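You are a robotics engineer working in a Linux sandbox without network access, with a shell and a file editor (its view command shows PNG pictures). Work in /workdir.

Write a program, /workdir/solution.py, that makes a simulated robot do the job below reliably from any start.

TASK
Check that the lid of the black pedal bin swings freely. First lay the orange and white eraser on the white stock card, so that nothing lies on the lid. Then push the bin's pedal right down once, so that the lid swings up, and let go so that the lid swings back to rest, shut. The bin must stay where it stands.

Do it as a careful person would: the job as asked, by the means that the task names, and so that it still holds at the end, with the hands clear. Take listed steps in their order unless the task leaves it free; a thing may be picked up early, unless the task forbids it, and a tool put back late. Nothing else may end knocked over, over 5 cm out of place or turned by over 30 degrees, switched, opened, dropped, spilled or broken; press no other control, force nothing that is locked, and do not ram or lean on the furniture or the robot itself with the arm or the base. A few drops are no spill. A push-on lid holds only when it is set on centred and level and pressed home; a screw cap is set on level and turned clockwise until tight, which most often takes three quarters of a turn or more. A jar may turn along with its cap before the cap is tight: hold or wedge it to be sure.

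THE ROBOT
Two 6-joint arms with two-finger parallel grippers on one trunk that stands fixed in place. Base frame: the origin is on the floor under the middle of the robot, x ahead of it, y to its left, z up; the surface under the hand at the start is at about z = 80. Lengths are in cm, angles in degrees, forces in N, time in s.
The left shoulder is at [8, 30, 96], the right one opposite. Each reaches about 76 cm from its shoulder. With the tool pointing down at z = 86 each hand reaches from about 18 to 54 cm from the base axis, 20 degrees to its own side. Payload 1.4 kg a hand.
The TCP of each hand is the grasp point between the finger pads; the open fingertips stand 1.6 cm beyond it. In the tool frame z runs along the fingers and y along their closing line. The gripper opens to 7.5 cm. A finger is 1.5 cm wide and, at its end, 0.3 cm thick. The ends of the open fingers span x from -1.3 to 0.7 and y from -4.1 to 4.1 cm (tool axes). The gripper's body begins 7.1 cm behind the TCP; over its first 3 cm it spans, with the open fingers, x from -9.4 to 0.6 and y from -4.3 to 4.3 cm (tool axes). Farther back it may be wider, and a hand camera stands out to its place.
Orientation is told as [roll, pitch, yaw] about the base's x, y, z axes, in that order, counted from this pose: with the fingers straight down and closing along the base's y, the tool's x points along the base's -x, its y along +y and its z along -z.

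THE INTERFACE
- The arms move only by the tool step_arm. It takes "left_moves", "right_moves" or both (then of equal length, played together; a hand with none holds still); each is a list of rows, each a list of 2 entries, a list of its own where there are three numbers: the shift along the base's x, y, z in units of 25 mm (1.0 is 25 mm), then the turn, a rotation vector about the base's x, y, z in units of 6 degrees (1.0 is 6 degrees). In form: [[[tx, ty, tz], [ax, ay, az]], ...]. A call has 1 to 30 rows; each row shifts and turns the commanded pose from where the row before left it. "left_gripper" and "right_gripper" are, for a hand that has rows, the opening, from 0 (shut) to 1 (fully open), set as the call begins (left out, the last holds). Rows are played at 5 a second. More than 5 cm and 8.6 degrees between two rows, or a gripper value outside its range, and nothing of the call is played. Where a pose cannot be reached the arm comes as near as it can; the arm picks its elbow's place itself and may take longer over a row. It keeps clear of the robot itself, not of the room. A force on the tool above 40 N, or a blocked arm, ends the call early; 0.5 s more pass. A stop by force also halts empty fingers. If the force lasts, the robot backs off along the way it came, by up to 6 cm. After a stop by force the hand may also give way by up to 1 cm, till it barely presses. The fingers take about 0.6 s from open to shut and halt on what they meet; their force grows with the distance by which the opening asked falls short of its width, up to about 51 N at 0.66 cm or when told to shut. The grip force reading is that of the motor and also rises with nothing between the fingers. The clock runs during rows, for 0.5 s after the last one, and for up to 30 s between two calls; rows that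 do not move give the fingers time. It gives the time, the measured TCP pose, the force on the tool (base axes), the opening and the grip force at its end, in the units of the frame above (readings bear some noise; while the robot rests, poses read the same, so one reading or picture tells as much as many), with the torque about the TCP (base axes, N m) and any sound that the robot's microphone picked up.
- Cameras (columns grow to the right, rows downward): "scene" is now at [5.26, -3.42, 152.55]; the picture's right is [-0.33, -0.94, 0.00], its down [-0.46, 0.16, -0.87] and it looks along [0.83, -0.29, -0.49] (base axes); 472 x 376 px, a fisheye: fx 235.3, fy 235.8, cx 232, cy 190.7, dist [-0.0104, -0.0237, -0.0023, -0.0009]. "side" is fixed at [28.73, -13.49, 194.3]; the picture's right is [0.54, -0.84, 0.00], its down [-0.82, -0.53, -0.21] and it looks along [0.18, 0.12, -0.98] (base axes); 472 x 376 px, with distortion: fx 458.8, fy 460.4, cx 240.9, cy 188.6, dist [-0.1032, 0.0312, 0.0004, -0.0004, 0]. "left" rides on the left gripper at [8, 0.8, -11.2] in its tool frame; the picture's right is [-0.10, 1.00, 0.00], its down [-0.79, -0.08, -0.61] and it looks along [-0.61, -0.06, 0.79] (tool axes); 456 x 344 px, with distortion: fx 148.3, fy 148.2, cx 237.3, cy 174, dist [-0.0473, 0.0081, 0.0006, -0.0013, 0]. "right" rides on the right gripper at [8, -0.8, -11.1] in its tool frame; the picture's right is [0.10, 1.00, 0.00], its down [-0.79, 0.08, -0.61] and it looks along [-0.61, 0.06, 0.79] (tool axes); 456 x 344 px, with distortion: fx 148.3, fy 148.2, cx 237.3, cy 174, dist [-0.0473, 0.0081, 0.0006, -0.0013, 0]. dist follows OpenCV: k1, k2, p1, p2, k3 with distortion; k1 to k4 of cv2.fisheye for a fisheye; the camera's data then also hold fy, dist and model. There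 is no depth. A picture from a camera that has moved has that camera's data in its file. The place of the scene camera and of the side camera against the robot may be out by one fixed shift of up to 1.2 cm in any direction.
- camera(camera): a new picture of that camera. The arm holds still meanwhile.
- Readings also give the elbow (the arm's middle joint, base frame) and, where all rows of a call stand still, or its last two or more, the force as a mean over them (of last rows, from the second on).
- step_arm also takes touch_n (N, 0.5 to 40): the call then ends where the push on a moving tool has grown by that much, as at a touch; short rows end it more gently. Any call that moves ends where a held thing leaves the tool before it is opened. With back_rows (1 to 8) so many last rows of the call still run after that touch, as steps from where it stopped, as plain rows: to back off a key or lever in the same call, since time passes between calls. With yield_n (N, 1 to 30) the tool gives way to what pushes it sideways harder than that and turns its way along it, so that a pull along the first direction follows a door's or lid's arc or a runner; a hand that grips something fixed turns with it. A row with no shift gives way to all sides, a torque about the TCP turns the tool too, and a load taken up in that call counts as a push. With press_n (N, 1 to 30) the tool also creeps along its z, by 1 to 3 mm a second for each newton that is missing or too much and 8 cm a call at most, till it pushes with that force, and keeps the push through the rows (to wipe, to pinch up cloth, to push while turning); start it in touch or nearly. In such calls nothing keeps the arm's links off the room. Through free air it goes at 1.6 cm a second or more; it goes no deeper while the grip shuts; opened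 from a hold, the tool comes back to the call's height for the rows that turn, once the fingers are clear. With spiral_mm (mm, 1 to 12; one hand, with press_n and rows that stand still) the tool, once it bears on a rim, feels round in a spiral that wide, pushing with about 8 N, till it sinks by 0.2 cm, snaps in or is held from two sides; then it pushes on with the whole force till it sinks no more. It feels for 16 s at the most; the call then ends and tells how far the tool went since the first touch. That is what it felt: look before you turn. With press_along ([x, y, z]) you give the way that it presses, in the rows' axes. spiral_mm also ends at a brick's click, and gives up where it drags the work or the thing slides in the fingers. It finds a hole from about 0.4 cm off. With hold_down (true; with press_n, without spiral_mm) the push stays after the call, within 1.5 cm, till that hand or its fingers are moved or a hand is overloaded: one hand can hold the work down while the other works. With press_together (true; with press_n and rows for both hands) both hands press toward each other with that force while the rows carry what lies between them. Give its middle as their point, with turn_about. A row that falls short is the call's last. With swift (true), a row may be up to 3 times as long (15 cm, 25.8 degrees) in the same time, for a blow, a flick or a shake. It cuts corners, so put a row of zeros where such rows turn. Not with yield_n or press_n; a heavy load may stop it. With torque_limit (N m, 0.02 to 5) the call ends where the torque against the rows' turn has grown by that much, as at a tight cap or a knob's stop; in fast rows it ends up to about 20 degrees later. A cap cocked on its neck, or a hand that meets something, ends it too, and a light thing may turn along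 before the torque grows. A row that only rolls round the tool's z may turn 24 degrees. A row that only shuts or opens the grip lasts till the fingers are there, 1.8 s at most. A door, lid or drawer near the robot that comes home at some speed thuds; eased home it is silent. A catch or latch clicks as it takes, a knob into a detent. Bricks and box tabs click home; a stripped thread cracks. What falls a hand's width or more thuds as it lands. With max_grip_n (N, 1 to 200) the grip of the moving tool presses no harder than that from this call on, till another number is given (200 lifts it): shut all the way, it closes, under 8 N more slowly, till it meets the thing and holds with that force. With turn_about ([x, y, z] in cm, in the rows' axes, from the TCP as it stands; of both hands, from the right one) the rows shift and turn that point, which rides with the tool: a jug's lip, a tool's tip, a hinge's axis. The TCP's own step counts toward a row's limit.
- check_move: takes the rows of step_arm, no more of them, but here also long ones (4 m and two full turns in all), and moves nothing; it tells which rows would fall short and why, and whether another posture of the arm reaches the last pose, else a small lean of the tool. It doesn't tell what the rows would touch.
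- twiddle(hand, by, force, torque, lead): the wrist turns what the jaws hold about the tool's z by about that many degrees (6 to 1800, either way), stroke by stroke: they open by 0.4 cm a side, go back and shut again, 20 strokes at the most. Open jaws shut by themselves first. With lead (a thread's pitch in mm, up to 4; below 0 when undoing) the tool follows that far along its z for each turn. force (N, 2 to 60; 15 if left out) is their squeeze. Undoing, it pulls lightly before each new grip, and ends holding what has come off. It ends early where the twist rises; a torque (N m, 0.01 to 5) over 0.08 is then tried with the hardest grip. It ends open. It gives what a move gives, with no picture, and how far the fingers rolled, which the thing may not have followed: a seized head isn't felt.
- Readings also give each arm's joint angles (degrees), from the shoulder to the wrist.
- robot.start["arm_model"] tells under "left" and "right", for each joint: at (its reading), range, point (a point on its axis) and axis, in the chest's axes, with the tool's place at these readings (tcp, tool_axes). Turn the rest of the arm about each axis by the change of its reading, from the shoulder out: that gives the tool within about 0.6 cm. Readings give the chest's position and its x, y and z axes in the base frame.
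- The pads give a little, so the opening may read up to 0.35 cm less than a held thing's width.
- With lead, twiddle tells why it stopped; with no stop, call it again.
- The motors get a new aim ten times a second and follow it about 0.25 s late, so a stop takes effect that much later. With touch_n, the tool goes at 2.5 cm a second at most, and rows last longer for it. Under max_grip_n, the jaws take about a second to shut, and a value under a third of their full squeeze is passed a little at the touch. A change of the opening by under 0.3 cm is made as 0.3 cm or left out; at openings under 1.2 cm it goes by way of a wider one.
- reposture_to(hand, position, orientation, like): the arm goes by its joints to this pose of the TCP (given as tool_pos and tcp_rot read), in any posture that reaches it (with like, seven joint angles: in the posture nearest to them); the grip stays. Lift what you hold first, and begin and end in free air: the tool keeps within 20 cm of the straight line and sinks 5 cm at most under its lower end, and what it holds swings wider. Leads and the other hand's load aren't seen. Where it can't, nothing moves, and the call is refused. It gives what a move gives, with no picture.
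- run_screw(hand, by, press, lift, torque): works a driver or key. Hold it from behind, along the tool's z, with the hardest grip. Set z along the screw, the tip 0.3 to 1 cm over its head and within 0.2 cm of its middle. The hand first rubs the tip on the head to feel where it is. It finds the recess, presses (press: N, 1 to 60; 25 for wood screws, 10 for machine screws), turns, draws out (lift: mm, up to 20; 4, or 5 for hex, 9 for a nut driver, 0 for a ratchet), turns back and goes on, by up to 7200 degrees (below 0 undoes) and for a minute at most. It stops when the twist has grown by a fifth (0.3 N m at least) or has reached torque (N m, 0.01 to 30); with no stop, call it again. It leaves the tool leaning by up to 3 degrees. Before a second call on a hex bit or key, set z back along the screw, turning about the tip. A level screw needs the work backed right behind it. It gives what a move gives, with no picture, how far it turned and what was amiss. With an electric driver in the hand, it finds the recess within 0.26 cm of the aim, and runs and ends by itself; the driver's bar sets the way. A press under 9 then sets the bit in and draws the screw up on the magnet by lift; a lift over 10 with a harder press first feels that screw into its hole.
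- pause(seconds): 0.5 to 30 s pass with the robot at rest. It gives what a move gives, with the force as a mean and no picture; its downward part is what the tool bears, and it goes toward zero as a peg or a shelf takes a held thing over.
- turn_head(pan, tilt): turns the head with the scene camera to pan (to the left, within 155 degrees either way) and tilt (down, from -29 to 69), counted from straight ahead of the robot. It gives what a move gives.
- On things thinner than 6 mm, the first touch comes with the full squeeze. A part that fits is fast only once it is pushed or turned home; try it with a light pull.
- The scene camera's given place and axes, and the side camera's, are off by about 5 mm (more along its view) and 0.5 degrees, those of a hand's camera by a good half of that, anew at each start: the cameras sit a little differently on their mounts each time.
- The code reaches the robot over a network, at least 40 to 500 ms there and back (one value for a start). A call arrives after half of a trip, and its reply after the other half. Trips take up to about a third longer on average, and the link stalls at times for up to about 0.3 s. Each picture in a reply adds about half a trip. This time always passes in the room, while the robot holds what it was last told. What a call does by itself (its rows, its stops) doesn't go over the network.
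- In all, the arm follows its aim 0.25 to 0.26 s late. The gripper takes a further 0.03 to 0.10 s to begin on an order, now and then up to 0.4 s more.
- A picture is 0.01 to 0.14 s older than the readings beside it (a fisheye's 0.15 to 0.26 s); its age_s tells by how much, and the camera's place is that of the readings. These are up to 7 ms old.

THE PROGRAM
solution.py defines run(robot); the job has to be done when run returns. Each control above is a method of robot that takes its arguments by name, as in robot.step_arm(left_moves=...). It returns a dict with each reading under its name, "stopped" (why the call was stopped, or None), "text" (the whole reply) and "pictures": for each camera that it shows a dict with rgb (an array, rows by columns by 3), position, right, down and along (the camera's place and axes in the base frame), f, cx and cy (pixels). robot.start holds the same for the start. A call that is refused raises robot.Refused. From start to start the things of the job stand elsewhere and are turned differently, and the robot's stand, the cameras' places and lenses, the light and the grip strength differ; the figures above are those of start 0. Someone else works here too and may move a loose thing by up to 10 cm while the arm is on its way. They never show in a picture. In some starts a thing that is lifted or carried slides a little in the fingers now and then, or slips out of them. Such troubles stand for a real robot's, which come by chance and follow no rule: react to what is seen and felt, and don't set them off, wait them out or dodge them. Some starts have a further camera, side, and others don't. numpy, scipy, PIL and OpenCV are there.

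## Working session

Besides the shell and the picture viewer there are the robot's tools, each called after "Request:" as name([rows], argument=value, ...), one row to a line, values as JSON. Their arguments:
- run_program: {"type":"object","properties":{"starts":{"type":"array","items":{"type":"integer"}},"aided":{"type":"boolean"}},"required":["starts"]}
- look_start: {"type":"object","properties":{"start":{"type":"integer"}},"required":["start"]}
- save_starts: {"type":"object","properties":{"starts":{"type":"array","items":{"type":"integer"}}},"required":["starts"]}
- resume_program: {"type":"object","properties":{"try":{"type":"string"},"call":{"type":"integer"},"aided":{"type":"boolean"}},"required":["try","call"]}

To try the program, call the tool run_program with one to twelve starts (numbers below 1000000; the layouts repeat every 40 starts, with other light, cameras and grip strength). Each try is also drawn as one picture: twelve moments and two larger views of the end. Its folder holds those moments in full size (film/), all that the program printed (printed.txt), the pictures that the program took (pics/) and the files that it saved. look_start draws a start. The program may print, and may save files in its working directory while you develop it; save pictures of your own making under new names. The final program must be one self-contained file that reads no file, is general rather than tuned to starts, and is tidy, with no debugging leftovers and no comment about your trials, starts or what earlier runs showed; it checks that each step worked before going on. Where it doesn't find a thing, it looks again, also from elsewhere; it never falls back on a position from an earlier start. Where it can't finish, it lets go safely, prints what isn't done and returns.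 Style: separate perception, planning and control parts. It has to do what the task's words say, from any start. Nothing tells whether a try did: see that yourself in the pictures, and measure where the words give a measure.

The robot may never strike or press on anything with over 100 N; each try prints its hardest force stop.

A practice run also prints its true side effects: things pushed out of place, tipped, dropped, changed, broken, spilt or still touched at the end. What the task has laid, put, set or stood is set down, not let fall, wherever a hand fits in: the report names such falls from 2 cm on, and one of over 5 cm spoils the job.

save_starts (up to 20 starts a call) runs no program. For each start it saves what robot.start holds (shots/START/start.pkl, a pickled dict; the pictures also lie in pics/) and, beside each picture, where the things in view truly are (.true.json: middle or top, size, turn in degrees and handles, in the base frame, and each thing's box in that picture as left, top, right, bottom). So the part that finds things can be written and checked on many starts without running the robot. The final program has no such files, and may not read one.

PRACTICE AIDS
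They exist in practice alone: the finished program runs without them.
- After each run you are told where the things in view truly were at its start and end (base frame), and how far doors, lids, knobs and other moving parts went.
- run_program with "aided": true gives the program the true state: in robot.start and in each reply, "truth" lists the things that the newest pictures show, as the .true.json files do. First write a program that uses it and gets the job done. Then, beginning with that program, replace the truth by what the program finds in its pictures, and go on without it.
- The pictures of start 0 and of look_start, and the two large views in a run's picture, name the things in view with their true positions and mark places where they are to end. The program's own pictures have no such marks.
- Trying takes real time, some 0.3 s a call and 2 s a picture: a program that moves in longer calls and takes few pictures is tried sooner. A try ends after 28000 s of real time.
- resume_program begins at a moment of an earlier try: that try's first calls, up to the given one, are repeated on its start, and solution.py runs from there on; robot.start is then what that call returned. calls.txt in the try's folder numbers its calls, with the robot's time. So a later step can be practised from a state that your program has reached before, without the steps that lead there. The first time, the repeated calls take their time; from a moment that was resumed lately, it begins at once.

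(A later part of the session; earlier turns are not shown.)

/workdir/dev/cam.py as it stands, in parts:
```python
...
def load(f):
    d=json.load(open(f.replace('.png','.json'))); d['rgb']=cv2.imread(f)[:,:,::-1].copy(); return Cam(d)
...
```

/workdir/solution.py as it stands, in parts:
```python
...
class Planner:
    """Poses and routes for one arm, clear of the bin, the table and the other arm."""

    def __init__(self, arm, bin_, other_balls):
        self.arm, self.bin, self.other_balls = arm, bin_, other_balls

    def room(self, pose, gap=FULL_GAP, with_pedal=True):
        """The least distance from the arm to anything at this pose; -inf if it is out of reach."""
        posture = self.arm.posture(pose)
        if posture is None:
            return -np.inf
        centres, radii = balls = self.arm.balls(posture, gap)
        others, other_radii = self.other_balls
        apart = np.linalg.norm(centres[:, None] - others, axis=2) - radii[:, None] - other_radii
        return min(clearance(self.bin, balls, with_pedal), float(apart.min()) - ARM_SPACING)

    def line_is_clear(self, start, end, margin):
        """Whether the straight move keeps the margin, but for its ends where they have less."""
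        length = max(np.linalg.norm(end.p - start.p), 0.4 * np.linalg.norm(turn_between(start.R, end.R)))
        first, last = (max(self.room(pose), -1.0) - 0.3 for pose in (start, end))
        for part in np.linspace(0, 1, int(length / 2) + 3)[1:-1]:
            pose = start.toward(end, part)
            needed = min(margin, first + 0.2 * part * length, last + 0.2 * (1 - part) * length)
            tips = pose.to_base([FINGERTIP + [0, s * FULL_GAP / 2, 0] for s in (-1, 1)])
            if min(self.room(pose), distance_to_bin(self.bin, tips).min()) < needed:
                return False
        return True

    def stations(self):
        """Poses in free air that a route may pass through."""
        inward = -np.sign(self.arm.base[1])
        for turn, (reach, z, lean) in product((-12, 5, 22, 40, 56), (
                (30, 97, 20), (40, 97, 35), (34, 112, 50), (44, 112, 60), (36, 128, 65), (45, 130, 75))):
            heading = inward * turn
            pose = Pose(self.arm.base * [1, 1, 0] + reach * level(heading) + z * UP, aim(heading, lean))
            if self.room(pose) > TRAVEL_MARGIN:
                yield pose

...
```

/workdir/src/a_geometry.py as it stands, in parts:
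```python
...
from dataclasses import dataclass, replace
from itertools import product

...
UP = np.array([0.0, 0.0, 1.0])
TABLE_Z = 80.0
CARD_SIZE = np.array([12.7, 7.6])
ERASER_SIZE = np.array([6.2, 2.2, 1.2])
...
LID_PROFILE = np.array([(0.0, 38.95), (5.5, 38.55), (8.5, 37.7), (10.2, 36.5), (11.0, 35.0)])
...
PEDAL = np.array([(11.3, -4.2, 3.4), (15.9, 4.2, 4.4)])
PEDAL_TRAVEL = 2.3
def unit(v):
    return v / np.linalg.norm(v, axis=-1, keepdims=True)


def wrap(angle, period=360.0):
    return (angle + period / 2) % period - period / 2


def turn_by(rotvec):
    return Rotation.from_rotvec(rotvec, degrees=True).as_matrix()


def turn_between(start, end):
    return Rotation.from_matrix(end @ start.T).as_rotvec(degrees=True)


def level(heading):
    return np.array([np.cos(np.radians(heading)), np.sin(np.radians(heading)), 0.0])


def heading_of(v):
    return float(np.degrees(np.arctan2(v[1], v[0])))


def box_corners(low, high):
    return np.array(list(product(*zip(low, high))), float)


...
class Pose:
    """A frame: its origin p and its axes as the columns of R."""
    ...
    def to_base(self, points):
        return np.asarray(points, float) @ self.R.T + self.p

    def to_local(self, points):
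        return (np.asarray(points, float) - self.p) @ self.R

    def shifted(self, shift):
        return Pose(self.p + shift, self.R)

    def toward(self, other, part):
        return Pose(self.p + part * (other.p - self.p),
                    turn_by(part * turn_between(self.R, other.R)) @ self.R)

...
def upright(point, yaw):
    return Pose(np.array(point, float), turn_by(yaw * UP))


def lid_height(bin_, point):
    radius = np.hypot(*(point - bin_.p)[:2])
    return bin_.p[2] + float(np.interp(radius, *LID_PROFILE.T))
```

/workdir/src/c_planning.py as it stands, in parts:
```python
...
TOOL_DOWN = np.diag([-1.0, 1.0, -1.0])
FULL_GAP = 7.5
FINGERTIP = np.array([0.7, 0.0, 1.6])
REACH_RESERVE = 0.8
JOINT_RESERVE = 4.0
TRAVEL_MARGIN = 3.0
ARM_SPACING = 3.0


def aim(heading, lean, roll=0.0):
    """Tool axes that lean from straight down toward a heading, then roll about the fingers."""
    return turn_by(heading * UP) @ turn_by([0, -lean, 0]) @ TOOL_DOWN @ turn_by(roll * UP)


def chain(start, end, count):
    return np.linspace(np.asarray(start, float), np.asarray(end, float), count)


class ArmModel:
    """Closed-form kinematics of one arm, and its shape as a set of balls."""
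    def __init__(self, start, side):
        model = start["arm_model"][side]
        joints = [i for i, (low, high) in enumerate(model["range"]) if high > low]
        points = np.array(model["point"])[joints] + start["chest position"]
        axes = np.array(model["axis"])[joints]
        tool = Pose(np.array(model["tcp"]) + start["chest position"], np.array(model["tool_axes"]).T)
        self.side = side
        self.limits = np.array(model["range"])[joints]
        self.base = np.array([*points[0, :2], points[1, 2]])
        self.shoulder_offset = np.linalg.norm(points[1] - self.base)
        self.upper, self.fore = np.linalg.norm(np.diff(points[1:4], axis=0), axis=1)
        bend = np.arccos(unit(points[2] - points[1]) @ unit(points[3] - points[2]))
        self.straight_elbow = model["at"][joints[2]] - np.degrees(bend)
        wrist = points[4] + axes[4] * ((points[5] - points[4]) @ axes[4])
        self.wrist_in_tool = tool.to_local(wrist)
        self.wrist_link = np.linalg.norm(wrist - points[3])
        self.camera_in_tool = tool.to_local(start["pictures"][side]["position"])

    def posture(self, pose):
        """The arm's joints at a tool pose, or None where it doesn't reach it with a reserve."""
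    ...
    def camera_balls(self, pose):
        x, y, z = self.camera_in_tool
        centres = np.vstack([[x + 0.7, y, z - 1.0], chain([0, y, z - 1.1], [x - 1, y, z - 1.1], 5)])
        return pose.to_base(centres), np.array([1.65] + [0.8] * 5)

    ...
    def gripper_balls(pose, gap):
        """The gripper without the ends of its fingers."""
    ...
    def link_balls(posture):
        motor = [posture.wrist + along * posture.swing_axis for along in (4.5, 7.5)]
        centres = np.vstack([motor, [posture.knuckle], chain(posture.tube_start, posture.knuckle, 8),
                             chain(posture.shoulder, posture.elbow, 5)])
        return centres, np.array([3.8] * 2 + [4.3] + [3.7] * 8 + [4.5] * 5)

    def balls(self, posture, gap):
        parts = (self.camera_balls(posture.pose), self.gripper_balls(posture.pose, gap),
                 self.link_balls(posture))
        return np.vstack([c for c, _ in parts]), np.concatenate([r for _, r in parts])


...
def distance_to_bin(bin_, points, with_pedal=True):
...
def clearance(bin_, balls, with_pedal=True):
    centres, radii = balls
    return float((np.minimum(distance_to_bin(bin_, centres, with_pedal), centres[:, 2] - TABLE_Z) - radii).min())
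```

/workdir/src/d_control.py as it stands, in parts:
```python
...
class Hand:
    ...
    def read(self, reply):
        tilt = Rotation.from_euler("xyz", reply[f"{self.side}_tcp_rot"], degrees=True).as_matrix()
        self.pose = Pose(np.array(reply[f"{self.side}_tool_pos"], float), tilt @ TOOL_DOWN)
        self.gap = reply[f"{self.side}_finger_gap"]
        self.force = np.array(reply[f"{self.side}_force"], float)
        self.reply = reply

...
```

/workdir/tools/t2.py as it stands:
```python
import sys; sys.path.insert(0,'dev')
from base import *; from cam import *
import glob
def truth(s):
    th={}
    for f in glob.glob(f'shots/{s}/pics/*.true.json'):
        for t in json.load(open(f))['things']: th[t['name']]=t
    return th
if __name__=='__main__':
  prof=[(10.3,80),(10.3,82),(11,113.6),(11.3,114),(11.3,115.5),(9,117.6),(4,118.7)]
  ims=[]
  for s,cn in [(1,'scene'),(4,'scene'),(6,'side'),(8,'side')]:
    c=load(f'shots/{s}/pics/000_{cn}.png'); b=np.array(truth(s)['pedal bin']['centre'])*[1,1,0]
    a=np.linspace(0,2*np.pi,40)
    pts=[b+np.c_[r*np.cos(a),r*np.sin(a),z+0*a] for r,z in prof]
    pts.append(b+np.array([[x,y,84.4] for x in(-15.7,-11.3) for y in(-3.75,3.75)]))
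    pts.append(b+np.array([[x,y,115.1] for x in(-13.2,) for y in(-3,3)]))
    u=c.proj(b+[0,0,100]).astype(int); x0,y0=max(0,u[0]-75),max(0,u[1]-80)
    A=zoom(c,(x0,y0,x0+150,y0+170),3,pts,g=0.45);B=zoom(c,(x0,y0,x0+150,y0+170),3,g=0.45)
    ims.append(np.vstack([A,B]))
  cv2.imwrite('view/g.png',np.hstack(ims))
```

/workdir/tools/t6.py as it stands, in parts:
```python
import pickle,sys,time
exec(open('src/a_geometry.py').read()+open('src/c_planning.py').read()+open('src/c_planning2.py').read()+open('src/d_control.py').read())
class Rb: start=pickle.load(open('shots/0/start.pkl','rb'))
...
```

```bash
cd /workdir; python3 - <<'EOF'
s=open('src/a_geometry.py').read()
s=s[:s.index('def lid_height')]
s+='''def tilt_to(normal):
    return Rotation.align_vectors([normal], [UP])[0].as_matrix()


def lid_height(bin_, point):
    radius = np.hypot(*(point - bin_.p)[:2])
    return bin_.p[2] + float(np.interp(radius, *LID_PROFILE.T))


def eraser_on_table(point, yaw):
    return upright([point[0], point[1], TABLE_Z + ERASER_SIZE[2] / 2], yaw)


def eraser_on_lid(bin_, point, yaw):
    slope = [lid_height(bin_, point - step) - lid_height(bin_, point + step) for step in np.eye(3)[:2]]
    normal = unit(np.array([*slope, 2.0]))
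    centre = np.array([point[0], point[1], lid_height(bin_, point) + ERASER_SIZE[2] / 2])
    return Pose(centre, tilt_to(normal) @ turn_by(yaw * UP))


def is_on_lid(eraser):
    return eraser.p[2] > TABLE_Z + LID_PROFILE[-1, 1] / 2


def margin_on_card(eraser, card):
    """How far inside the card's edges the eraser's outermost corner lies."""
    corners = card.to_local(eraser.to_base(box_corners(-ERASER_SIZE / 2, ERASER_SIZE / 2)))
    return float((CARD_SIZE / 2 - np.abs(corners[:, :2])).min())


@dataclass(frozen=True)
class Scene:
    """Where the things are. The eraser's x axis points to its orange end."""
    bin: Pose
    card: Pose
    eraser: Pose
'''
open('src/a_geometry.py','w').write(s)
EOF
cat > src/c_planning2.py <<'EOF'


@dataclass(frozen=True)
class Grasp:
    """How a hand takes the eraser: across its width or, where it must, from end to end."""
    side: str
    pose: Pose
    heading: float
    lean: float
    endwise: bool
    shift: float
    cost: float

    @property
    def width(self):
        return ERASER_SIZE[0 if self.endwise else 1]

    @property
    def depth(self):
        return ERASER_SIZE[1 if self.endwise else 0]


@dataclass(frozen=True)
class Placing:
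    """How a hand sets the eraser down: it comes down along poses, the last with the eraser flat."""
    poses: list
    heading: float
    lean: float
    cost: float


def shortfall(value, wanted):
    return max(0.0, wanted - value)


def straddle(skew, shift):
    """For fingers at a skew to the eraser: how far aside to centre them, and the room on each side."""
    outline = np.vstack([chain([-1, s, 0], [1, s, 0], 13) for s in (-1, 1)]) * ERASER_SIZE / 2
    outline = outline @ turn_by(skew * UP)
    aside = outline[outline[:, 0] < shift + 1.0, 1]
    return (aside.max() + aside.min()) / 2, (FULL_GAP - np.ptp(aside)) / 2


class Planner:
    """Poses and routes for one arm, clear of the bin, the table and the other arm."""

    def __init__(self, arm, bin_, other_balls):
        self.arm, self.bin, self.other_balls = arm, bin_, other_balls

    def room(self, pose, gap=FULL_GAP):
        """The least distance from the arm to anything at this pose; -inf if it is out of reach."""
        posture = self.arm.posture(pose)
        if posture is None:
            return -np.inf
        centres, radii = balls = self.arm.balls(posture, gap)
        others, other_radii = self.other_balls
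        apart = np.linalg.norm(centres[:, None] - others, axis=2) - radii[:, None] - other_radii
        return min(clearance(self.bin, balls), float(apart.min()) - ARM_SPACING)

    def strain(self, pose):
        """How tight a pose with the fingertips on a surface is; inf if it won't do."""
        posture = self.arm.posture(pose)
        if posture is None:
            return np.inf
        room = min(clearance(self.bin, self.arm.camera_balls(pose)),
                   clearance(self.bin, self.arm.link_balls(posture)))
        if room < 0.2 or self.room(pose) < -0.3:
            return np.inf
        return (shortfall(room, 2.4) + shortfall(room, 1.2) + 0.4 * shortfall(posture.spare_reach, 2.8)
                + 0.05 * shortfall(posture.spare_angle, 15))

    def above(self, pose, heading, height):
        """A pose so much higher, and as far back as the arm needs; None if there is none."""
        ways = [level(heading)] if height < 3 else [level(heading), level(heading_of(pose.p - self.arm.base))]
        for back, way in product((0.0, 0.3, 0.6, 1.0, 1.5), ways):
            higher = pose.shifted(height * (UP - back * way))
            posture = self.arm.posture(higher)
            if posture and posture.spare_reach > REACH_RESERVE + 0.1 * height and self.room(higher) > 0.15 * height:
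                return higher
        return None

    def is_approachable(self, pose, heading):
        return all(self.above(pose, heading, height) for height in (READY_HEIGHT, HOVER_HEIGHT))

    def grasp(self, eraser, wanted_lean, extra_cost):
        """The best grasp of the eraser, or None."""
        slope, radial = tilt_to(eraser.R[:, 2]), heading_of(eraser.p - self.arm.base)
        ground = eraser.to_base([0, 0, -ERASER_SIZE[2] / 2])
        leans, swing = (range(44, 90, 3), 65) if is_on_lid(eraser) else (range(0, 49, 6), 110)
        options = []
        for (skew, shift), flip in product(GRASP_STYLES, (0, 180)):
            heading = wrap(eraser.yaw + skew + flip)
            if abs(wrap(heading - radial)) > swing:
                continue
            aside, room = straddle(skew, shift)
            tip = ground + slope @ (shift * level(heading) + aside * level(heading + 90))
            for lean in leans:
                axes = slope @ aim(heading, lean)
                pose = Pose(tip - axes @ FINGERTIP, axes)
                cost = (self.strain(pose) + 0.8 * shortfall(room, 2.0) + 0.3 * shortfall(shift, 0.8)
                        + 0.015 * abs(wrap(skew, 90)) + 0.015 * abs(lean - wanted_lean))
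                if np.isfinite(cost):
                    grasp = Grasp(self.arm.side, pose, heading, lean, abs(skew) > 60, shift, cost)
                    options.append(replace(grasp, cost=cost + extra_cost(grasp)))
        options.sort(key=lambda option: option.cost)
        return next((g for g in options if self.is_approachable(g.pose, g.heading)), None)

    def placing(self, grasp, spots, extra_cost):
        """The best way to set the held eraser down on one of the spots, or None."""
        options = []
        for spot, swing, lean in product(spots, range(-60, 61, 10), range(0, 49, 6)):
            heading = heading_of(spot - self.arm.base) + swing
            axes = aim(heading, lean)
            flat = Pose(spot + grasp.shift * level(heading) - axes @ FINGERTIP, axes)
            cost = self.strain(flat) + 0.03 * abs(lean - grasp.lean) + 0.003 * abs(swing)
            if np.isfinite(cost):
                placing = Placing(self.lowering(grasp, flat, heading, grasp.lean - lean), heading, lean, cost)
                eraser = eraser_on_table(spot, heading + 90 * grasp.endwise)
                options.append(replace(placing, cost=cost + extra_cost(placing, eraser)))
        options.sort(key=lambda option: option.cost)
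        return next((p for p in options if np.isfinite(p.cost) and self.is_approachable(p.poses[0], p.heading)), None)

    @staticmethod
    def lowering(grasp, flat, heading, tilt):
        """A tilted eraser lands on its low end; the hand then goes round that end till it lies flat."""
        low_side = np.sign(tilt)
        lever = grasp.depth / 2 + low_side * (PAD_BEHIND_TIP - grasp.shift)
        return [flat.shifted(lever * (low_side * (1 - np.cos(angle)) * level(heading) + np.sin(angle) * UP))
                for angle in np.radians(np.linspace(abs(tilt), 0, 4))]

    def press(self, leeway):
        """The pose of shut fingers on the pedal that loads the wrist least, and its cost; or None."""
        spot = self.bin.to_base([PRESS_RADIUS, 0, PEDAL[1, 2]])
        facing, options = self.bin.yaw + 180, []
        for swing, lean, roll in product(*leeway):
            axes = aim(facing + swing, lean, roll)
            pose = Pose(spot - axes @ SHUT_TIP, axes)
            postures = [self.arm.posture(pose.shifted(z * UP)) for z in (-PEDAL_TRAVEL, 0, READY_HEIGHT)]
            if not all(postures):
                continue
            room = min(clearance(self.bin, self.arm.balls(posture, 0), with_pedal=False) for posture in postures)
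            lever = np.linalg.norm((spot - postures[0].knuckle)[:2])
            if room > 1.0:
                options.append((lever + 4 * shortfall(room, 2.5), pose))
        return min(options, key=lambda option: option[0], default=None)

    def line_is_clear(self, start, end):
        """Whether the straight move keeps the margin, but for its ends where they have less."""
        length = max(np.linalg.norm(end.p - start.p), 0.4 * np.linalg.norm(turn_between(start.R, end.R)))
        first, last = (max(self.room(pose), -1.0) - 0.3 for pose in (start, end))
        for part in np.linspace(0, 1, int(length / 2) + 3)[1:-1]:
            pose = start.toward(end, part)
            needed = min(TRAVEL_MARGIN, first + 0.2 * part * length, last + 0.2 * (1 - part) * length)
            tips = pose.to_base([FINGERTIP + [0, s * FULL_GAP / 2, 0] for s in (-1, 1)])
            if min(self.room(pose), distance_to_bin(self.bin, tips).min()) < needed:
                return False
        return True

    def stations(self):
        """Poses in free air that a route may pass through."""
        inward = -np.sign(self.arm.base[1])
        for turn, reach, (z, leans) in product((0, 15, 30, 42, 52, 62), (30, 40, 50), (
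                (97, (25, 45)), (112, (45, 65)), (128, (65, 80)))):
            point = self.arm.base * [1, 1, 0] + reach * level(inward * turn) + z * UP
            poses = (Pose(point, aim(inward * turn, lean)) for lean in leans)
            yield from islice((pose for pose in poses if self.room(pose) > TRAVEL_MARGIN + 1), 1)

    def route(self, start, goal, table_front=-np.inf):
        """The shortest chain of clear straight moves to the goal, if possible over the table; or None."""
        def effort(a, b):
            return np.linalg.norm(a.p - b.p) + 0.15 * np.linalg.norm(turn_between(a.R, b.R))

        nodes = [start, *self.stations(), goal]
        ahead = [effort(node, goal) for node in nodes]
        queue, settled = [(0.0, 0.0, [0])], set()
        while queue:
            _, cost, path = heapq.heappop(queue)
            here = path[-1]
            if here in settled or (here and not self.line_is_clear(nodes[path[-2]], nodes[here])):
                continue
            if here == len(nodes) - 1:
                return [nodes[i] for i in path[1:]]
            settled.add(here)
            for i in set(range(len(nodes))) - settled:
                total = cost + effort(nodes[here], nodes[i]) + 3 + 5 * shortfall(nodes[i].p[0], table_front)
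                heapq.heappush(queue, (total + ahead[i], total, path + [i]))
        return None

    def rest(self):
        return Pose(self.arm.base * [1, 1, 0] + REST_OFFSET, aim(0, 20))
EOF
python3 - <<'EOF'
s=open('/workdir/src/c_planning.py').read()
s=s.replace('''FINGERTIP = np.array([0.7, 0.0, 1.6])
''','''FINGERTIP = np.array([0.5, 0.0, 1.6])
SHUT_TIP = np.array([0.1, 0.0, 1.6])
PAD_BEHIND_TIP = 1.2
PRESS_RADIUS = 14.4
HOVER_HEIGHT, READY_HEIGHT = 7.0, 2.2
REST_OFFSET = np.array([26.0, 0.0, 100.0])
''').replace('''ARM_SPACING = 3.0
''','''ARM_SPACING = 3.0

# The fingers' skew to the eraser's length, and how far their tips reach beyond its middle.
GRASP_STYLES = [*product(range(-36, 37, 9), (0.8, -0.2, -1.1)), (80, 1.0), (90, 1.0), (100, 1.0)]
''')
open('/workdir/src/c_planning.py','w').write(s)
s=open('/workdir/src/a_geometry.py').read()
s=s.replace("from itertools import product","from itertools import islice, product")
open('/workdir/src/a_geometry.py','w').write(s)
EOF
cat > tools/p1.py <<'EOF'
import sys,pickle,time; sys.path.insert(0,'dev'); sys.path.insert(0,'tools')
from t2 import truth
for f in('a_geometry','c_planning','c_planning2'): exec(open(f'src/{f}.py').read())
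for s in range(30):
    st=pickle.load(open(f'shots/{s}/start.pkl','rb')); th=truth(s); t0=time.time()
    b=th['pedal bin']['centre']; B=upright([b[0],b[1],80],180); e=th['eraser']; E=eraser_on_lid(B,np.array(e['centre']),e['yaw']); c=th['stock card']; C=upright(c['centre'],c['yaw'])
    A={k:ArmModel(st,k) for k in('left','right')}
    rest={k:A[k].balls(A[k].posture(Planner(A[k],B,None).rest()),7.5) for k in A}
    out=''
    for k,o in(('left','right'),('right','left')):
        P=Planner(A[k],B,rest[o]); g=P.grasp(E,48,lambda g:0)
        if g is None: out+=f' | {k[0]} none'+' '*42; continue
        p=P.placing(g,[C.p],lambda p,e:shortfall(margin_on_card(e,C),1.5)*0.6)
        out+=f' | {k[0]} c{g.cost:4.1f} h{g.heading:4.0f} sk{wrap(g.heading-E.yaw,180):4.0f} l{g.lean} s{g.shift:4.1f} '+(f'P c{p.cost:3.1f} h{p.heading:4.0f} l{p.lean:2}' if p else 'P none        ')
    pr=[Planner(A[k],B,None).press((range(-30,31,10),range(10,31,5),(-105,-90,-75,75,90,105))) for k in A]
    print(f'{s:2}',b[:2],f'dz{E.p[2]-e["centre"][2]:5.2f}',out,[round(float(p[0]),1) if p else None for p in pr],round(time.time()-t0,1))
EOF
python3 tools/p1.py
```

```text
 0 [60.0, -10.0] dz-0.03  | l c 0.5 h -25 sk   0 l83 s 0.8 P c1.4 h  45 l42 | r c 0.5 h -25 sk   0 l80 s 0.8 P none         [9.2, 9.0] 0.5
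 1 [55.0, -10.0] dz-0.02  | l none                                           | r c 0.4 h  71 sk   0 l77 s 0.8 P c1.1 h  57 l42 [8.0, 8.8] 0.4
 2 [50.0, -15.0] dz-0.09  | l c 5.1 h -26 sk -27 l89 s-1.1 P c1.5 h -26 l42 | r c 0.3 h  10 sk   9 l62 s 0.8 P c0.7 h  20 l42 [8.2, 8.8] 0.6
 3 [60.0, -5.0] dz-0.08  | l c 4.0 h -33 sk  -9 l86 s-1.1 P c1.6 h  48 l42 | r c 1.7 h  66 sk -90 l86 s 1.0 P c3.1 h  49 l48 [8.3, 8.8] 0.4
 4 [55.0, -10.0] dz-0.00  | l c 1.9 h -41 sk  36 l83 s-1.1 P c1.2 h -12 l42 | r c 1.2 h  76 sk -27 l80 s 0.8 P none         [8.0, 8.8] 0.4
 5 [55.0, -10.0] dz-0.04  | l c 0.4 h -53 sk  -0 l77 s 0.8 P c1.1 h  15 l42 | r c 1.3 h -26 sk  27 l83 s 0.8 P c2.6 h  45 l48 [7.9, 8.8] 0.5
 6 [55.0, -10.0] dz-0.03  | l c 1.1 h  -4 sk   0 l86 s-1.1 P c1.4 h -66 l42 | r c 0.2 h  -4 sk   0 l62 s 0.8 P c0.7 h  72 l42 [7.9, 8.8] 0.6
 7 [55.0, -15.0] dz-0.08  | l c 1.7 h -54 sk  27 l89 s-1.1 P c1.4 h -34 l42 | r c 3.0 h  63 sk -36 l83 s-1.1 P c1.4 h  -8 l42 [9.5, 9.2] 0.4
 8 [60.0, -10.0] dz-0.00  | l c 3.2 h -15 sk -36 l89 s-1.1 P c1.5 h -40 l42 | r c 0.8 h  30 sk   9 l74 s-0.2 P c2.8 h  27 l48 [9.2, 9.0] 0.4
 9 [60.0, -10.0] dz-0.07  | l c 3.3 h -29 sk -27 l89 s-1.1 P c1.9 h -44 l42 | r c 1.5 h  25 sk  27 l77 s-1.1 P none         [9.2, 9.0] 0.3
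10 [50.0, -10.0] dz-0.03  | l c 0.7 h -36 sk   0 l77 s-0.2 P c1.1 h  -3 l42 | r c 1.2 h  -9 sk  27 l65 s-1.1 P c0.8 h  41 l42 [7.8, 8.5] 0.6
11 [50.0, -10.0] dz-0.07  | l c 3.0 h -77 sk  36 l89 s-1.1 P c1.4 h -18 l42 | r c 0.5 h  58 sk  -9 l71 s 0.8 P c2.1 h  34 l48 [7.8, 8.4] 0.4
12 [60.0, -10.0] dz-0.07  | l c 2.9 h -30 sk   0 l89 s-1.1 P c1.6 h -82 l42 | r c 3.6 h  50 sk  80 l80 s 1.0 P c2.1 h  17 l48 [9.2, 9.0] 0.4
13 [60.0, -15.0] dz-0.05  | l none                                           | r c 1.9 h  62 sk -27 l89 s-1.1 P c1.4 h  41 l42 [11.5, 9.4] 0.3
14 [60.0, -10.0] dz-0.05  | l none                                           | r c 1.3 h  32 sk  18 l77 s-1.1 P none         [9.2, 9.0] 0.3
15 [55.0, -10.0] dz-0.04  | l c 1.5 h -35 sk  27 l83 s-1.1 P c1.4 h -69 l42 | r c 1.3 h  28 sk -90 l62 s 1.0 P none         [7.9, 8.8] 0.4
16 [60.0, -10.0] dz 0.01  | l none                                           | r c 1.2 h  74 sk -18 l89 s-0.2 P none         [9.2, 9.0] 0.3
17 [60.0, -5.0] dz-0.01  | l c 2.2 h -48 sk -90 l83 s 1.0 P c1.2 h -18 l42 | r c 1.5 h  33 sk  -9 l77 s-1.1 P c1.1 h  45 l42 [8.3, 8.8] 0.4
18 [60.0, -15.0] dz-0.06  | l none                                           | r c 1.1 h  47 sk   0 l80 s-1.1 P c2.0 h  29 l48 [11.5, 9.4] 0.3
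19 [55.0, -5.0] dz-0.04  | l c 0.9 h -12 sk -18 l77 s 0.8 P c1.1 h -33 l42 | r c 1.5 h -21 sk -27 l86 s-1.1 P c1.5 h 100 l42 [8.1, 8.4] 0.5
20 [55.0, -5.0] dz-0.00  | l c 0.5 h -71 sk   0 l77 s 0.8 P c1.1 h -18 l42 | r c 1.2 h  82 sk -27 l80 s 0.8 P c1.7 h  37 l42 [8.1, 8.4] 0.5
21 [60.0, -10.0] dz-0.04  | l c 1.0 h -36 sk  -9 l86 s-0.2 P c1.4 h -39 l42 | r c 0.9 h  -9 sk  18 l71 s-0.2 P c2.6 h  38 l48 [9.2, 9.0] 0.4
22 [60.0, -5.0] dz-0.05  | l c 0.7 h -26 sk  -9 l80 s 0.8 P c1.3 h  25 l42 | r c 1.3 h -17 sk   0 l89 s-1.1 P c1.4 h  48 l42 [8.3, 8.8] 0.5
23 [55.0, -10.0] dz-0.02  | l c 0.7 h -29 sk  -9 l77 s 0.8 P c1.2 h  32 l42 | r c 0.9 h -29 sk  -9 l77 s-0.2 P c2.0 h  65 l48 [7.9, 8.8] 0.6
24 [50.0, -5.0] dz-0.05  | l c 0.5 h -88 sk   0 l80 s 0.8 P c1.3 h  14 l42 | r c 1.3 h  65 sk -27 l71 s-1.1 P c0.9 h  54 l42 [7.9, 8.2] 0.6
25 [50.0, -10.0] dz-0.07  | l c 3.3 h -34 sk -18 l80 s-1.1 P c1.2 h -51 l42 | r c 1.1 h  11 sk  27 l62 s-0.2 P c1.2 h  14 l42 [7.8, 8.5] 0.5
26 [55.0, -5.0] dz-0.06  | l c 1.8 h -23 sk -36 l77 s-1.1 P c1.2 h -59 l42 | r c 1.2 h  31 sk  18 l74 s-1.1 P none         [8.1, 8.5] 0.5
27 [55.0, -15.0] dz-0.04  | l c 0.6 h -58 sk   0 l86 s 0.8 P c1.5 h -95 l42 | r c 1.2 h -40 sk  18 l83 s 0.8 P c1.2 h  49 l42 [9.5, 9.2] 0.5
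28 [55.0, -10.0] dz-0.00  | l c 1.1 h -25 sk -18 l80 s-0.2 P c1.3 h -82 l42 | r c 1.4 h -25 sk -18 l86 s-1.1 P c1.3 h  61 l42 [7.9, 8.8] 0.5
29 [55.0, -10.0] dz-0.03  | l c 1.5 h -40 sk -90 l77 s 1.0 P c1.1 h -14 l42 | r c 0.4 h  41 sk  -9 l68 s 0.8 P c1.1 h  54 l42 [8.0, 8.8] 0.5
```

```bash
cd /workdir; python3 - <<'EOF'
s=open('src/c_planning2.py').read()
s=s.replace('''def straddle(''','''def leans_over_the_table(swing):
    """Low down the wrist stays near the arm's own line, so that it keeps off what stands around."""
    return [lean for lean in range(0, 49, 6) if np.sin(np.radians(lean)) * np.radians(abs(swing)) < 0.3]


def straddle(''')
s=s.replace('''        leans, swing = (range(44, 90, 3), 65) if is_on_lid(eraser) else (range(0, 49, 6), 110)
''','')
s=s.replace('''            if abs(wrap(heading - radial)) > swing:
                continue
''','''            swing = abs(wrap(heading - radial))
            if swing > (65 if is_on_lid(eraser) else 100):
                continue
''').replace('''            for lean in leans:
''','''            for lean in range(44, 90, 3) if is_on_lid(eraser) else leans_over_the_table(swing):
''').replace("+ 0.015 * abs(wrap(skew, 90)) + 0.015 * abs(lean - wanted_lean))","+ 0.015 * abs(wrap(skew, 90)) + 0.015 * abs(lean - BEST_LEAN) + 0.004 * swing)")
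s=s.replace("def grasp(self, eraser, wanted_lean, extra_cost)","def grasp(self, eraser, extra_cost)")
s=s.replace('''        for spot, swing, lean in product(spots, range(-60, 61, 10), range(0, 49, 6)):
''','''        ways = [(swing, lean) for swing in range(-60, 61, 10) for lean in leans_over_the_table(swing)]
        for spot, (swing, lean) in product(spots, ways):
''')
s=s.replace("def press(self, leeway):","def press(self):").replace("product(*leeway)","product(range(-30, 31, 10), range(10, 31, 5), (-105, -90, -75, 75, 90, 105))")
open('src/c_planning2.py','w').write(s)
s=open('src/c_planning.py').read()
s=s.replace("PAD_BEHIND_TIP = 1.2\n","PAD_BEHIND_TIP = 1.2\nBEST_LEAN = 36\n")
open('src/c_planning.py','w').write(s)
EOF
cat > src/d_control.py <<'EOF'


# ======================================================================================
# Control
# ======================================================================================

SHIFT_UNIT, TURN_UNIT, MAX_ROWS = 2.5, 6.0, 30
STILL = [[0.0, 0.0, 0.0], [0.0, 0.0, 0.0]]
FIRM_GRIP, LOOSE_GRIP = 25, 5
MAX_PRESS = 30.0


class Setback(Exception):
    """A step didn't work out."""


class Hand:
    """Moves one hand. Keeps the pose that it was last aimed at, which the soft joints trail."""

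    def __init__(self, robot, side):
        self.robot, self.side = robot, side
        self.arm = ArmModel(robot.start, side)
        self.read(robot.start)
        self.aimed = self.pose

    def read(self, reply):
        tilt = Rotation.from_euler("xyz", reply[f"{self.side}_tcp_rot"], degrees=True).as_matrix()
        self.pose = Pose(np.array(reply[f"{self.side}_tool_pos"], float), tilt @ TOOL_DOWN)
        self.gap = reply[f"{self.side}_finger_gap"]
        self.force = np.array(reply.get(f"{self.side}_mean force", reply[f"{self.side}_force"]), float)

    def play(self, rows, opening=None, **options):
        if opening is not None:
            options[f"{self.side}_gripper"] = opening
        for first in range(0, len(rows), MAX_ROWS):
            reply = self.robot.step_arm(**{f"{self.side}_moves": rows[first:first + MAX_ROWS]}, **options)
            self.read(reply)
            if reply["stopped"] or "out of reach" in reply["text"]:
                self.aimed = self.pose
                raise Setback(f"the {self.side} arm stopped: {reply['stopped'] or 'out of reach'}")

    def move(self, poses, pace=3.0, rest=1, **options):
        """Aims at the poses in turn, at the pace in cm a row, and rests so many rows at each."""
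        rows = []
        for pose in poses:
            shift, turn = pose.p - self.aimed.p, turn_between(self.aimed.R, pose.R)
            count = int(max(np.linalg.norm(shift), np.linalg.norm(turn) / 2.2) / pace) + 1
            rows += [[(shift / count / SHIFT_UNIT).tolist(), (turn / count / TURN_UNIT).tolist()]] * count
            rows += [STILL] * rest
            self.aimed = pose
        self.play(rows, **options)

    def nudge(self, shift, **options):
        self.move([self.aimed.shifted(shift)], pace=1.0, **options)

    def corrected(self, goal):
        """The aim that takes the hand from where it is to the goal, trailing as it does now."""
        return Pose(self.aimed.p + goal.p - self.pose.p, goal.R @ self.pose.R.T @ self.aimed.R)

    def steer(self, goal, tolerance=0.25):
        """Brings the hand itself, not only its aim, to the goal."""
        for _ in range(3):
            if np.linalg.norm(goal.p - self.pose.p) < tolerance:
                break
            self.move([self.corrected(goal)], pace=1.0)

    def land(self, height, step=0.4):
        """Goes down till the hand no longer follows, at about that height; returns how far above it."""
        heights = [self.pose.p[2]]
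        while heights[-1] > height - 1.5:
            self.nudge(-step * UP)
            heights.append(self.pose.p[2])
            steps = 2 if heights[-1] < height + 0.5 else 4
            if len(heights) > steps and heights[-1 - steps] - heights[-1] < 0.3 * step * steps:
                break
        return heights[-1] - height

    def press(self, travel, step=0.5):
        """Pushes a sprung thing down from the touch on until it has gone that far and goes no farther."""
        heights = [self.pose.p[2]]
        while self.force[2] < MAX_PRESS and self.pose.p[2] - self.aimed.p[2] < 8.0:
            self.nudge(-step * UP, rest=2)
            heights.append(self.pose.p[2])
            gone = heights[0] - heights[-1]
            if gone > travel + 1.5 or (gone > travel - 0.6 and heights[-3] - heights[-1] < 0.2):
                break
        return heights[0] - heights[-1]

    def grip(self, opening, force=FIRM_GRIP):
        self.play([STILL] * 7, opening, max_grip_n=force)

    def balls(self):
        posture = self.arm.posture(self.pose)
        return self.arm.balls(posture, self.gap) if posture else self.arm.gripper_balls(self.pose, self.gap)
EOF
cat > src/e_job.py <<'EOF'


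# ======================================================================================
# The job
# ======================================================================================

ERASER_ROUNDS = 9
PEDAL_ROUNDS = 3
RELAY_COST = 1.2


class Job:
    def __init__(self, robot):
        self.hands = {side: Hand(robot, side) for side in ("left", "right")}
        self.eyes = Eyes(robot, self.hands)
        self.table_front = min(hand.pose.p[0] for hand in self.hands.values())
        self.scene = None
        self.held = None
        self.missed = []

    def planner(self, side):
        other = self.hands["left" if side == "right" else "right"]
        return Planner(self.hands[side].arm, self.scene.bin, other.balls())

    def travel(self, side, goal, **options):
        hand = self.hands[side]
        route = goal and self.planner(side).route(hand.pose, goal, self.table_front if self.held else -np.inf)
        if not route:
            raise Setback(f"the {side} arm finds no clear way")
        hand.move(route, **options)

    def rise(self, side):
        """Takes the hand up from a surface, along the plane of its fingers."""
        hand, planner = self.hands[side], self.planner(side)
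        heading = heading_of(np.cross(hand.pose.R[:, 1], UP))
        poses = [planner.above(hand.pose, heading, height) for height in (READY_HEIGHT, HOVER_HEIGHT)]
        hand.move([pose for pose in poses if pose] or [hand.pose.shifted(4 * (UP - level(heading)))], pace=1.5)

    def withdraw(self):
        """Takes the empty hands back, out of the head's view of the things."""
        for side, hand in self.hands.items():
            rest = hand.arm.rest
            if np.linalg.norm(hand.pose.p - rest.p) < 3 or (self.held and self.held.side == side):
                continue
            if self.scene is None:
                hand.move([hand.pose.shifted(6 * UP), rest])
            else:
                self.travel(side, rest)

    # ---- the eraser

    def lay_eraser(self):
        """Moves the eraser till it is seen on the card; a far card takes one arm after the other."""
        for _ in range(ERASER_ROUNDS):
            try:
                self.withdraw()
                if self.held is None:
                    self.scene = self.eyes.survey()
                    if self.is_laid():
                        return
                    self.pick_up(self.choose_grasp())
                self.set_down()
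            except Setback as setback:
                print(f"Trying again: {setback}.")
                self.check_hold()
        raise Setback("the eraser doesn't lie on the card")

    def is_laid(self):
        eraser = self.scene.eraser
        return not is_on_lid(eraser) and margin_on_card(eraser, self.scene.card) > -0.2

    def check_hold(self):
        if self.held and abs(self.hands[self.held.side].gap - self.held.width) > 1.0:
            self.held = None

    def choose_grasp(self):
        def like_missed(grasp):
            return sum(0.5 for miss in self.missed
                       if miss.side == grasp.side and np.linalg.norm(miss.pose.p - grasp.pose.p) < 2.5
                       and abs(wrap(miss.heading - grasp.heading)) < 15)

        options = []
        for side in self.hands:
            grasp = self.planner(side).grasp(self.scene.eraser, like_missed)
            if grasp:
                placing = self.placing_on_card(grasp)
                relay_cost = RELAY_COST if is_on_lid(self.scene.eraser) else 10.0
                options.append((grasp.cost + 0.5 * (placing.cost if placing else 3) + relay_cost * (not placing), grasp))
        if not options:
            raise Setback("no arm reaches the eraser")
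        return min(options, key=lambda option: option[0])[1]

    def pick_up(self, grasp):
        side, hand = grasp.side, self.hands[grasp.side]
        self.missed.append(grasp)
        for height in (HOVER_HEIGHT, READY_HEIGHT):
            self.travel(side, self.planner(side).above(grasp.pose, grasp.heading, height), opening=1.0)
            self.scene = self.eyes.look_at_eraser(hand, self.scene)
            planned, grasp = grasp, self.planner(side).grasp(
                self.scene.eraser, lambda other: 0.02 * np.linalg.norm(turn_between(other.pose.R, hand.pose.R)))
            if grasp is None:
                raise Setback(f"the {side} arm doesn't reach the eraser")
        if np.linalg.norm(turn_between(planned.pose.R, grasp.pose.R)) > 20:
            raise Setback("the eraser doesn't lie as it was seen")
        try:
            self.close_on(hand, grasp)
        finally:
            self.rise(side)
        self.check_hold()
        if self.held is None:
            raise Setback("the eraser slipped out")
        self.missed.pop()

    def close_on(self, hand, grasp):
        hand.steer(self.planner(hand.side).above(grasp.pose, grasp.heading, READY_HEIGHT))
        hand.move([hand.corrected(grasp.pose.shifted(1.0 * UP))], pace=0.7)
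        if hand.land(grasp.pose.p[2]) > 1.0:
            raise Setback("a finger came down on the eraser")
        hand.grip(0.0)
        if hand.gap < ERASER_SIZE[1] - 0.6 or ERASER_SIZE[1] + 0.8 < hand.gap < ERASER_SIZE[0] - 0.6:
            gap = hand.gap
            hand.grip(1.0)
            raise Setback(f"the fingers shut to {gap:.1f} cm, which isn't the eraser")
        self.held = replace(grasp, endwise=hand.gap > ERASER_SIZE[:2].mean())

    def placing_on_card(self, grasp, like=None):
        def cost(placing, eraser):
            margin = margin_on_card(eraser, self.scene.card)
            change = abs(wrap(placing.heading - like.heading)) + abs(placing.lean - like.lean) if like else 0
            return 0.8 * shortfall(margin, 1.6) + 0.01 * change if margin > 0.3 else np.inf

        spots = self.scene.card.to_base([[along, 0, 0] for along in (-2.2, 0, 2.2)])
        return self.planner(grasp.side).placing(grasp, spots, cost)

    def placing_for_relay(self, grasp):
        """A bare place on the table, beside the bin, that both arms reach."""
        front = self.table_front + 3
        spots = [np.array([x, self.scene.bin.p[1] + aside, TABLE_Z])
                 for x in (front, front + 5) for aside in (-21, -17, 17, 21, 25)]
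        spots = [spot for spot in spots if (spot - self.scene.bin.p)[1] * (self.scene.card.p - self.scene.bin.p)[1] > 0]

        def cost(_, eraser):
            return 2 * self.eyes.clutter_at(eraser.p) + 0.02 * np.linalg.norm(eraser.p - self.scene.card.p)

        return self.planner(grasp.side).placing(grasp, spots, cost)

    def set_down(self):
        side, hand = self.held.side, self.hands[self.held.side]
        placing = self.placing_on_card(self.held)
        for _ in range(3):
            if placing is None:
                break
            self.carry(placing, HOVER_HEIGHT)
            card = self.scene.card
            self.scene = self.eyes.look_at_card(hand, self.scene)
            placing = self.placing_on_card(self.held, like=placing)
            if np.linalg.norm(self.scene.card.p - card.p) < 1.5:
                break
        if placing is None:
            placing = self.placing_for_relay(self.held)
            if placing is None:
                raise Setback("there is no place for the eraser")
            self.carry(placing, HOVER_HEIGHT)
        self.release_on(hand, placing)
        self.rise(side)

    def carry(self, placing, height):
        side = self.held.side
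        self.travel(side, self.planner(side).above(placing.poses[0], placing.heading, height), pace=2.5)
        self.check_hold()
        if self.held is None:
            raise Setback("the eraser slipped out")

    def release_on(self, hand, placing):
        self.carry(placing, READY_HEIGHT)
        hand.steer(placing.poses[0].shifted(0.8 * UP), tolerance=0.4)
        hand.grip(0.0, LOOSE_GRIP)
        hand.move([hand.corrected(pose.shifted(0.6 * UP)) for pose in placing.poses], pace=0.5, rest=0)
        hand.land(placing.poses[-1].p[2])
        hand.grip(min(1.0, (self.held.width + 3.0) / FULL_GAP))
        self.held = None

    # ---- the pedal

    def work_pedal(self):
        """Pushes the pedal right down and lets go; again only if it hadn't moved."""
        for _ in range(PEDAL_ROUNDS):
            try:
                hand = self.reach_pedal()
            except Setback as setback:
                print(f"Trying again: {setback}.")
                self.withdraw()
                self.scene = self.eyes.survey()
                continue
            touch = hand.pose
            try:
                travel = hand.press(PEDAL_TRAVEL)
                lid_rose = self.eyes.lid_is_up(self.scene.bin)
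            finally:
                hand.move([Pose(touch.p + READY_HEIGHT * UP, hand.aimed.R)], pace=0.25)
                self.travel(hand.side, hand.pose.shifted(-HOVER_HEIGHT * hand.pose.R[:, 2]))
                self.withdraw()
            if lid_rose and travel > PEDAL_TRAVEL - 0.6:
                return
            if lid_rose or travel > 1.0:
                raise Setback("the pedal didn't go right down with the lid up")
        raise Setback("the pedal wasn't pushed")

    def reach_pedal(self):
        options = [(*press, side) for side in self.hands if (press := self.planner(side).press())]
        if not options:
            raise Setback("no arm reaches the pedal")
        _, pose, side = min(options, key=lambda option: option[0])
        hand, back = self.hands[side], -pose.R[:, 2]
        self.travel(side, pose.shifted(HOVER_HEIGHT * back), opening=0.0, max_grip_n=FIRM_GRIP)
        for offset in (3.0 * back, 1.2 * UP):
            self.scene = self.eyes.look_at_pedal(hand, self.scene)
            pose = Pose(pedal_spot(self.scene.bin) - pose.R @ SHUT_TIP, pose.R)
            hand.steer(pose.shifted(offset))
        if abs(hand.land(pose.p[2])) > 1.4:
            hand.move([pose.shifted(HOVER_HEIGHT * back)])
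            raise Setback("the fingers didn't meet the pedal")
        return hand

    # ---- the end

    def check_end(self):
        if self.eyes.lid_is_up(self.scene.bin):
            raise Setback("the lid didn't swing shut")
        self.scene = self.eyes.survey()
        if not self.is_laid():
            self.lay_eraser()

    def let_go(self):
        """Sets down what is held and takes the hands clear, as far as that can be done."""
        try:
            placing = self.held and self.placing_for_relay(self.held)
            if placing:
                side = self.held.side
                self.carry(placing, HOVER_HEIGHT)
                self.release_on(self.hands[side], placing)
                self.rise(side)
            self.withdraw()
        except Setback as setback:
            print(f"The hands aren't back: {setback}.")


def run(robot):
    job = Job(robot)
    steps = [("lay the eraser on the card", job.lay_eraser),
             ("push the pedal right down and let go", job.work_pedal),
             ("see the lid shut and the eraser in place", job.check_end)]
    for number, (_, step) in enumerate(steps):
        try:
            step()
        except (Setback, robot.Refused) as trouble:
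            job.let_go()
            print(f"Not done: {'; '.join(name for name, _ in steps[number:])} ({trouble}).")
            return
    print("Done: the eraser lies on the card, and the lid swung up and fell shut again.")
EOF
python3 - <<'EOF'
s=open('/workdir/src/c_planning2.py').read()
s=s.replace('''
    def rest(self):
        return Pose(self.arm.base * [1, 1, 0] + REST_OFFSET, aim(0, 20))
''','')
s=s.replace("spot = self.bin.to_base([PRESS_RADIUS, 0, PEDAL[1, 2]])","spot = pedal_spot(self.bin)")
s=s.replace('''def straddle(''','''def pedal_spot(bin_):
    return bin_.to_base([PRESS_RADIUS, 0, PEDAL[1, 2]])


def straddle(''')
open('/workdir/src/c_planning2.py','w').write(s)
s=open('/workdir/src/c_planning.py').read()
s=s.replace('''        self.camera_in_tool = tool.to_local(start["pictures"][side]["position"])
''','''        self.camera_in_tool = tool.to_local(start["pictures"][side]["position"])
        self.rest = Pose(self.base * [1, 1, 0] + REST_OFFSET, aim(0, 20))
''')
open('/workdir/src/c_planning.py','w').write(s)
EOF
cat > dev/trace.py <<'EOF'


# ---- development only
import pickle, time as _time
LOG=[]; STATE={}
def T(n):
    return STATE.get(n)
class Spy:
    def __init__(s,robot):
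        s.r=robot; s.start=robot.start; s.Refused=robot.Refused; s.note(robot.start)
    def note(s,r):
        for t in r.get('truth') or []: STATE[t['name']]=t
        if 'time' in r: STATE['time']=r['time']
        return r
    def step_arm(s,**k):
        r=s.note(s.r.step_arm(**k)); STATE['calls']=STATE.get('calls',0)+1
        if r['stopped'] or r.get('heard') or 'out of reach' in r['text']: print('   !!',r['time'],r['stopped'],r.get('heard'),[l for l in r['text'].split('\n') if 'reach' in l])
        return r
    def turn_head(s,**k): return s.note(s.r.turn_head(**k))
    def pause(s,**k): return s.note(s.r.pause(**k))
    def camera(s,**k):
        r=s.note(s.r.camera(**k)); H=STATE['hands']
        LOG.append(dict(tag=STATE.get('tag'),cam=k['camera'],pic=r['pictures'][k['camera']],truth={n:t for n,t in STATE.items() if isinstance(t,dict) and 'centre' in t},seen=[t['name'] for t in r.get('truth') or []],
            hands={n:(h.pose.p,h.pose.R,h.gap,h.balls()) for n,h in H.items()}))
        return r
def er():
    t=T('eraser'); return f"E{t['centre']} y{t['yaw']} t{t['tilt']}" if t else ''
def traced(cls,name,fmt):
    f=getattr(cls,name)
    def g(s,*a,**k):
        STATE['tag']=name if cls.__name__.endswith('Eyes') else STATE.get('tag')
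        r=f(s,*a,**k); m=fmt(s,r,*a)
        if m is not None: print(f"{STATE.get('time',0):6.1f} {name}",m)
        return r
    setattr(cls,name,g)
def gs(g): return f"{g.side} c{g.cost:.1f} h{g.heading:.0f} l{g.lean} s{g.shift} {'L' if g.endwise else 'W'} {g.pose.p.round(1)}"
def ps(p): return f"{p.p.round(1)} y{p.yaw:.0f}"
def hs(h): return f"{h.pose.p} lag{(h.pose.p-h.aimed.p).round(1)} F{h.force.round()} gap {h.gap}"
traced(Job,'choose_grasp',lambda s,r:gs(r)+f" skew {wrap(r.heading-s.scene.eraser.yaw,180):.0f}")
traced(Job,'close_on',lambda s,r,h,g:gs(g))
traced(Job,'release_on',lambda s,r,h,p:f"h{p.heading:.0f} l{p.lean} c{p.cost:.1f} {p.poses[-1].p.round(1)} "+er())
traced(Job,'rise',lambda s,r,side:f"gap {s.hands[side].gap} "+er())
traced(Hand,'land',lambda s,r,h:f"{r:.2f} "+hs(s)+' '+er())
traced(Hand,'grip',lambda s,r,*a:f"{a} gap {s.gap} "+er())
traced(Hand,'press',lambda s,r,*a:f"{r:.2f} "+hs(s)+f" pedal {(T('pedal') or {}).get('now')}")
traced(Eyes,'survey',lambda s,r:f"bin {ps(r.bin)} card {ps(r.card)} er {ps(r.eraser)}")
traced(Eyes,'look_at_eraser',lambda s,r,*a:f"bin {ps(r.bin)} er {ps(r.eraser)} "+er())
traced(Eyes,'look_at_card',lambda s,r,*a:f"card {ps(r.card)} "+er())
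traced(Eyes,'look_at_pedal',lambda s,r,*a:f"bin {ps(r.bin)}")
traced(Eyes,'lid_is_up',lambda s,r,*a:r)
_init=Job.__init__
def _i(s,robot):
    _init(s,robot); STATE['hands']=s.hands
Job.__init__=_i
_run=run
def run(robot):
    try: _run(Spy(robot))
    finally:
        pickle.dump(LOG,open('log.pkl','wb')); print('time',STATE.get('time'),'calls',STATE.get('calls'))
EOF
cat > dev/true_eyes.py <<'EOF'


class Eyes:
    def __init__(s,robot,hands): s.robot=robot; s.turned=False
    def scene(s):
        b=T('pedal bin')['centre']; B=upright([b[0],b[1],80],180); e=T('eraser'); c=T('stock card'); p=np.array(e['centre'])
        return Scene(B,upright(c['centre'],c['yaw']),eraser_on_lid(B,p,e['yaw']) if p[2]>100 else eraser_on_table(p,e['yaw']))
    def head(s):
        if not s.turned: s.robot.turn_head(pan=-5,tilt=45); s.turned=True
        s.robot.camera(camera='scene')
    def survey(s): s.head(); return s.scene()
    def look_at_eraser(s,hand,scene): s.robot.camera(camera=hand.side); return s.scene()
    def look_at_card(s,hand,scene): s.robot.camera(camera=hand.side); return s.scene()
    def look_at_pedal(s,hand,scene): s.robot.camera(camera=hand.side); return s.scene()
    def lid_is_up(s,b): s.head(); return (T('pedal') or {}).get('now',0)>5
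    def clutter_at(s,p): return 0
EOF
cat > tools/build.sh <<'EOF'
#!/bin/bash
# build.sh true|dev|final
cd /workdir
case $1 in
 true) cat src/a_geometry.py dev/true_eyes.py src/c_planning.py src/c_planning2.py src/d_control.py src/e_job.py dev/trace.py;;
 dev) cat src/a_geometry.py src/b_*.py src/c_planning.py src/c_planning2.py src/d_control.py src/e_job.py dev/trace.py;;
 final) cat src/a_geometry.py src/b_*.py src/c_planning.py src/c_planning2.py src/d_control.py src/e_job.py;;
esac > solution.py
python3 -c "import runpy; runpy.run_path('solution.py')"
EOF
chmod +x tools/build.sh; tools/build.sh true
```

```text
(no output)
```

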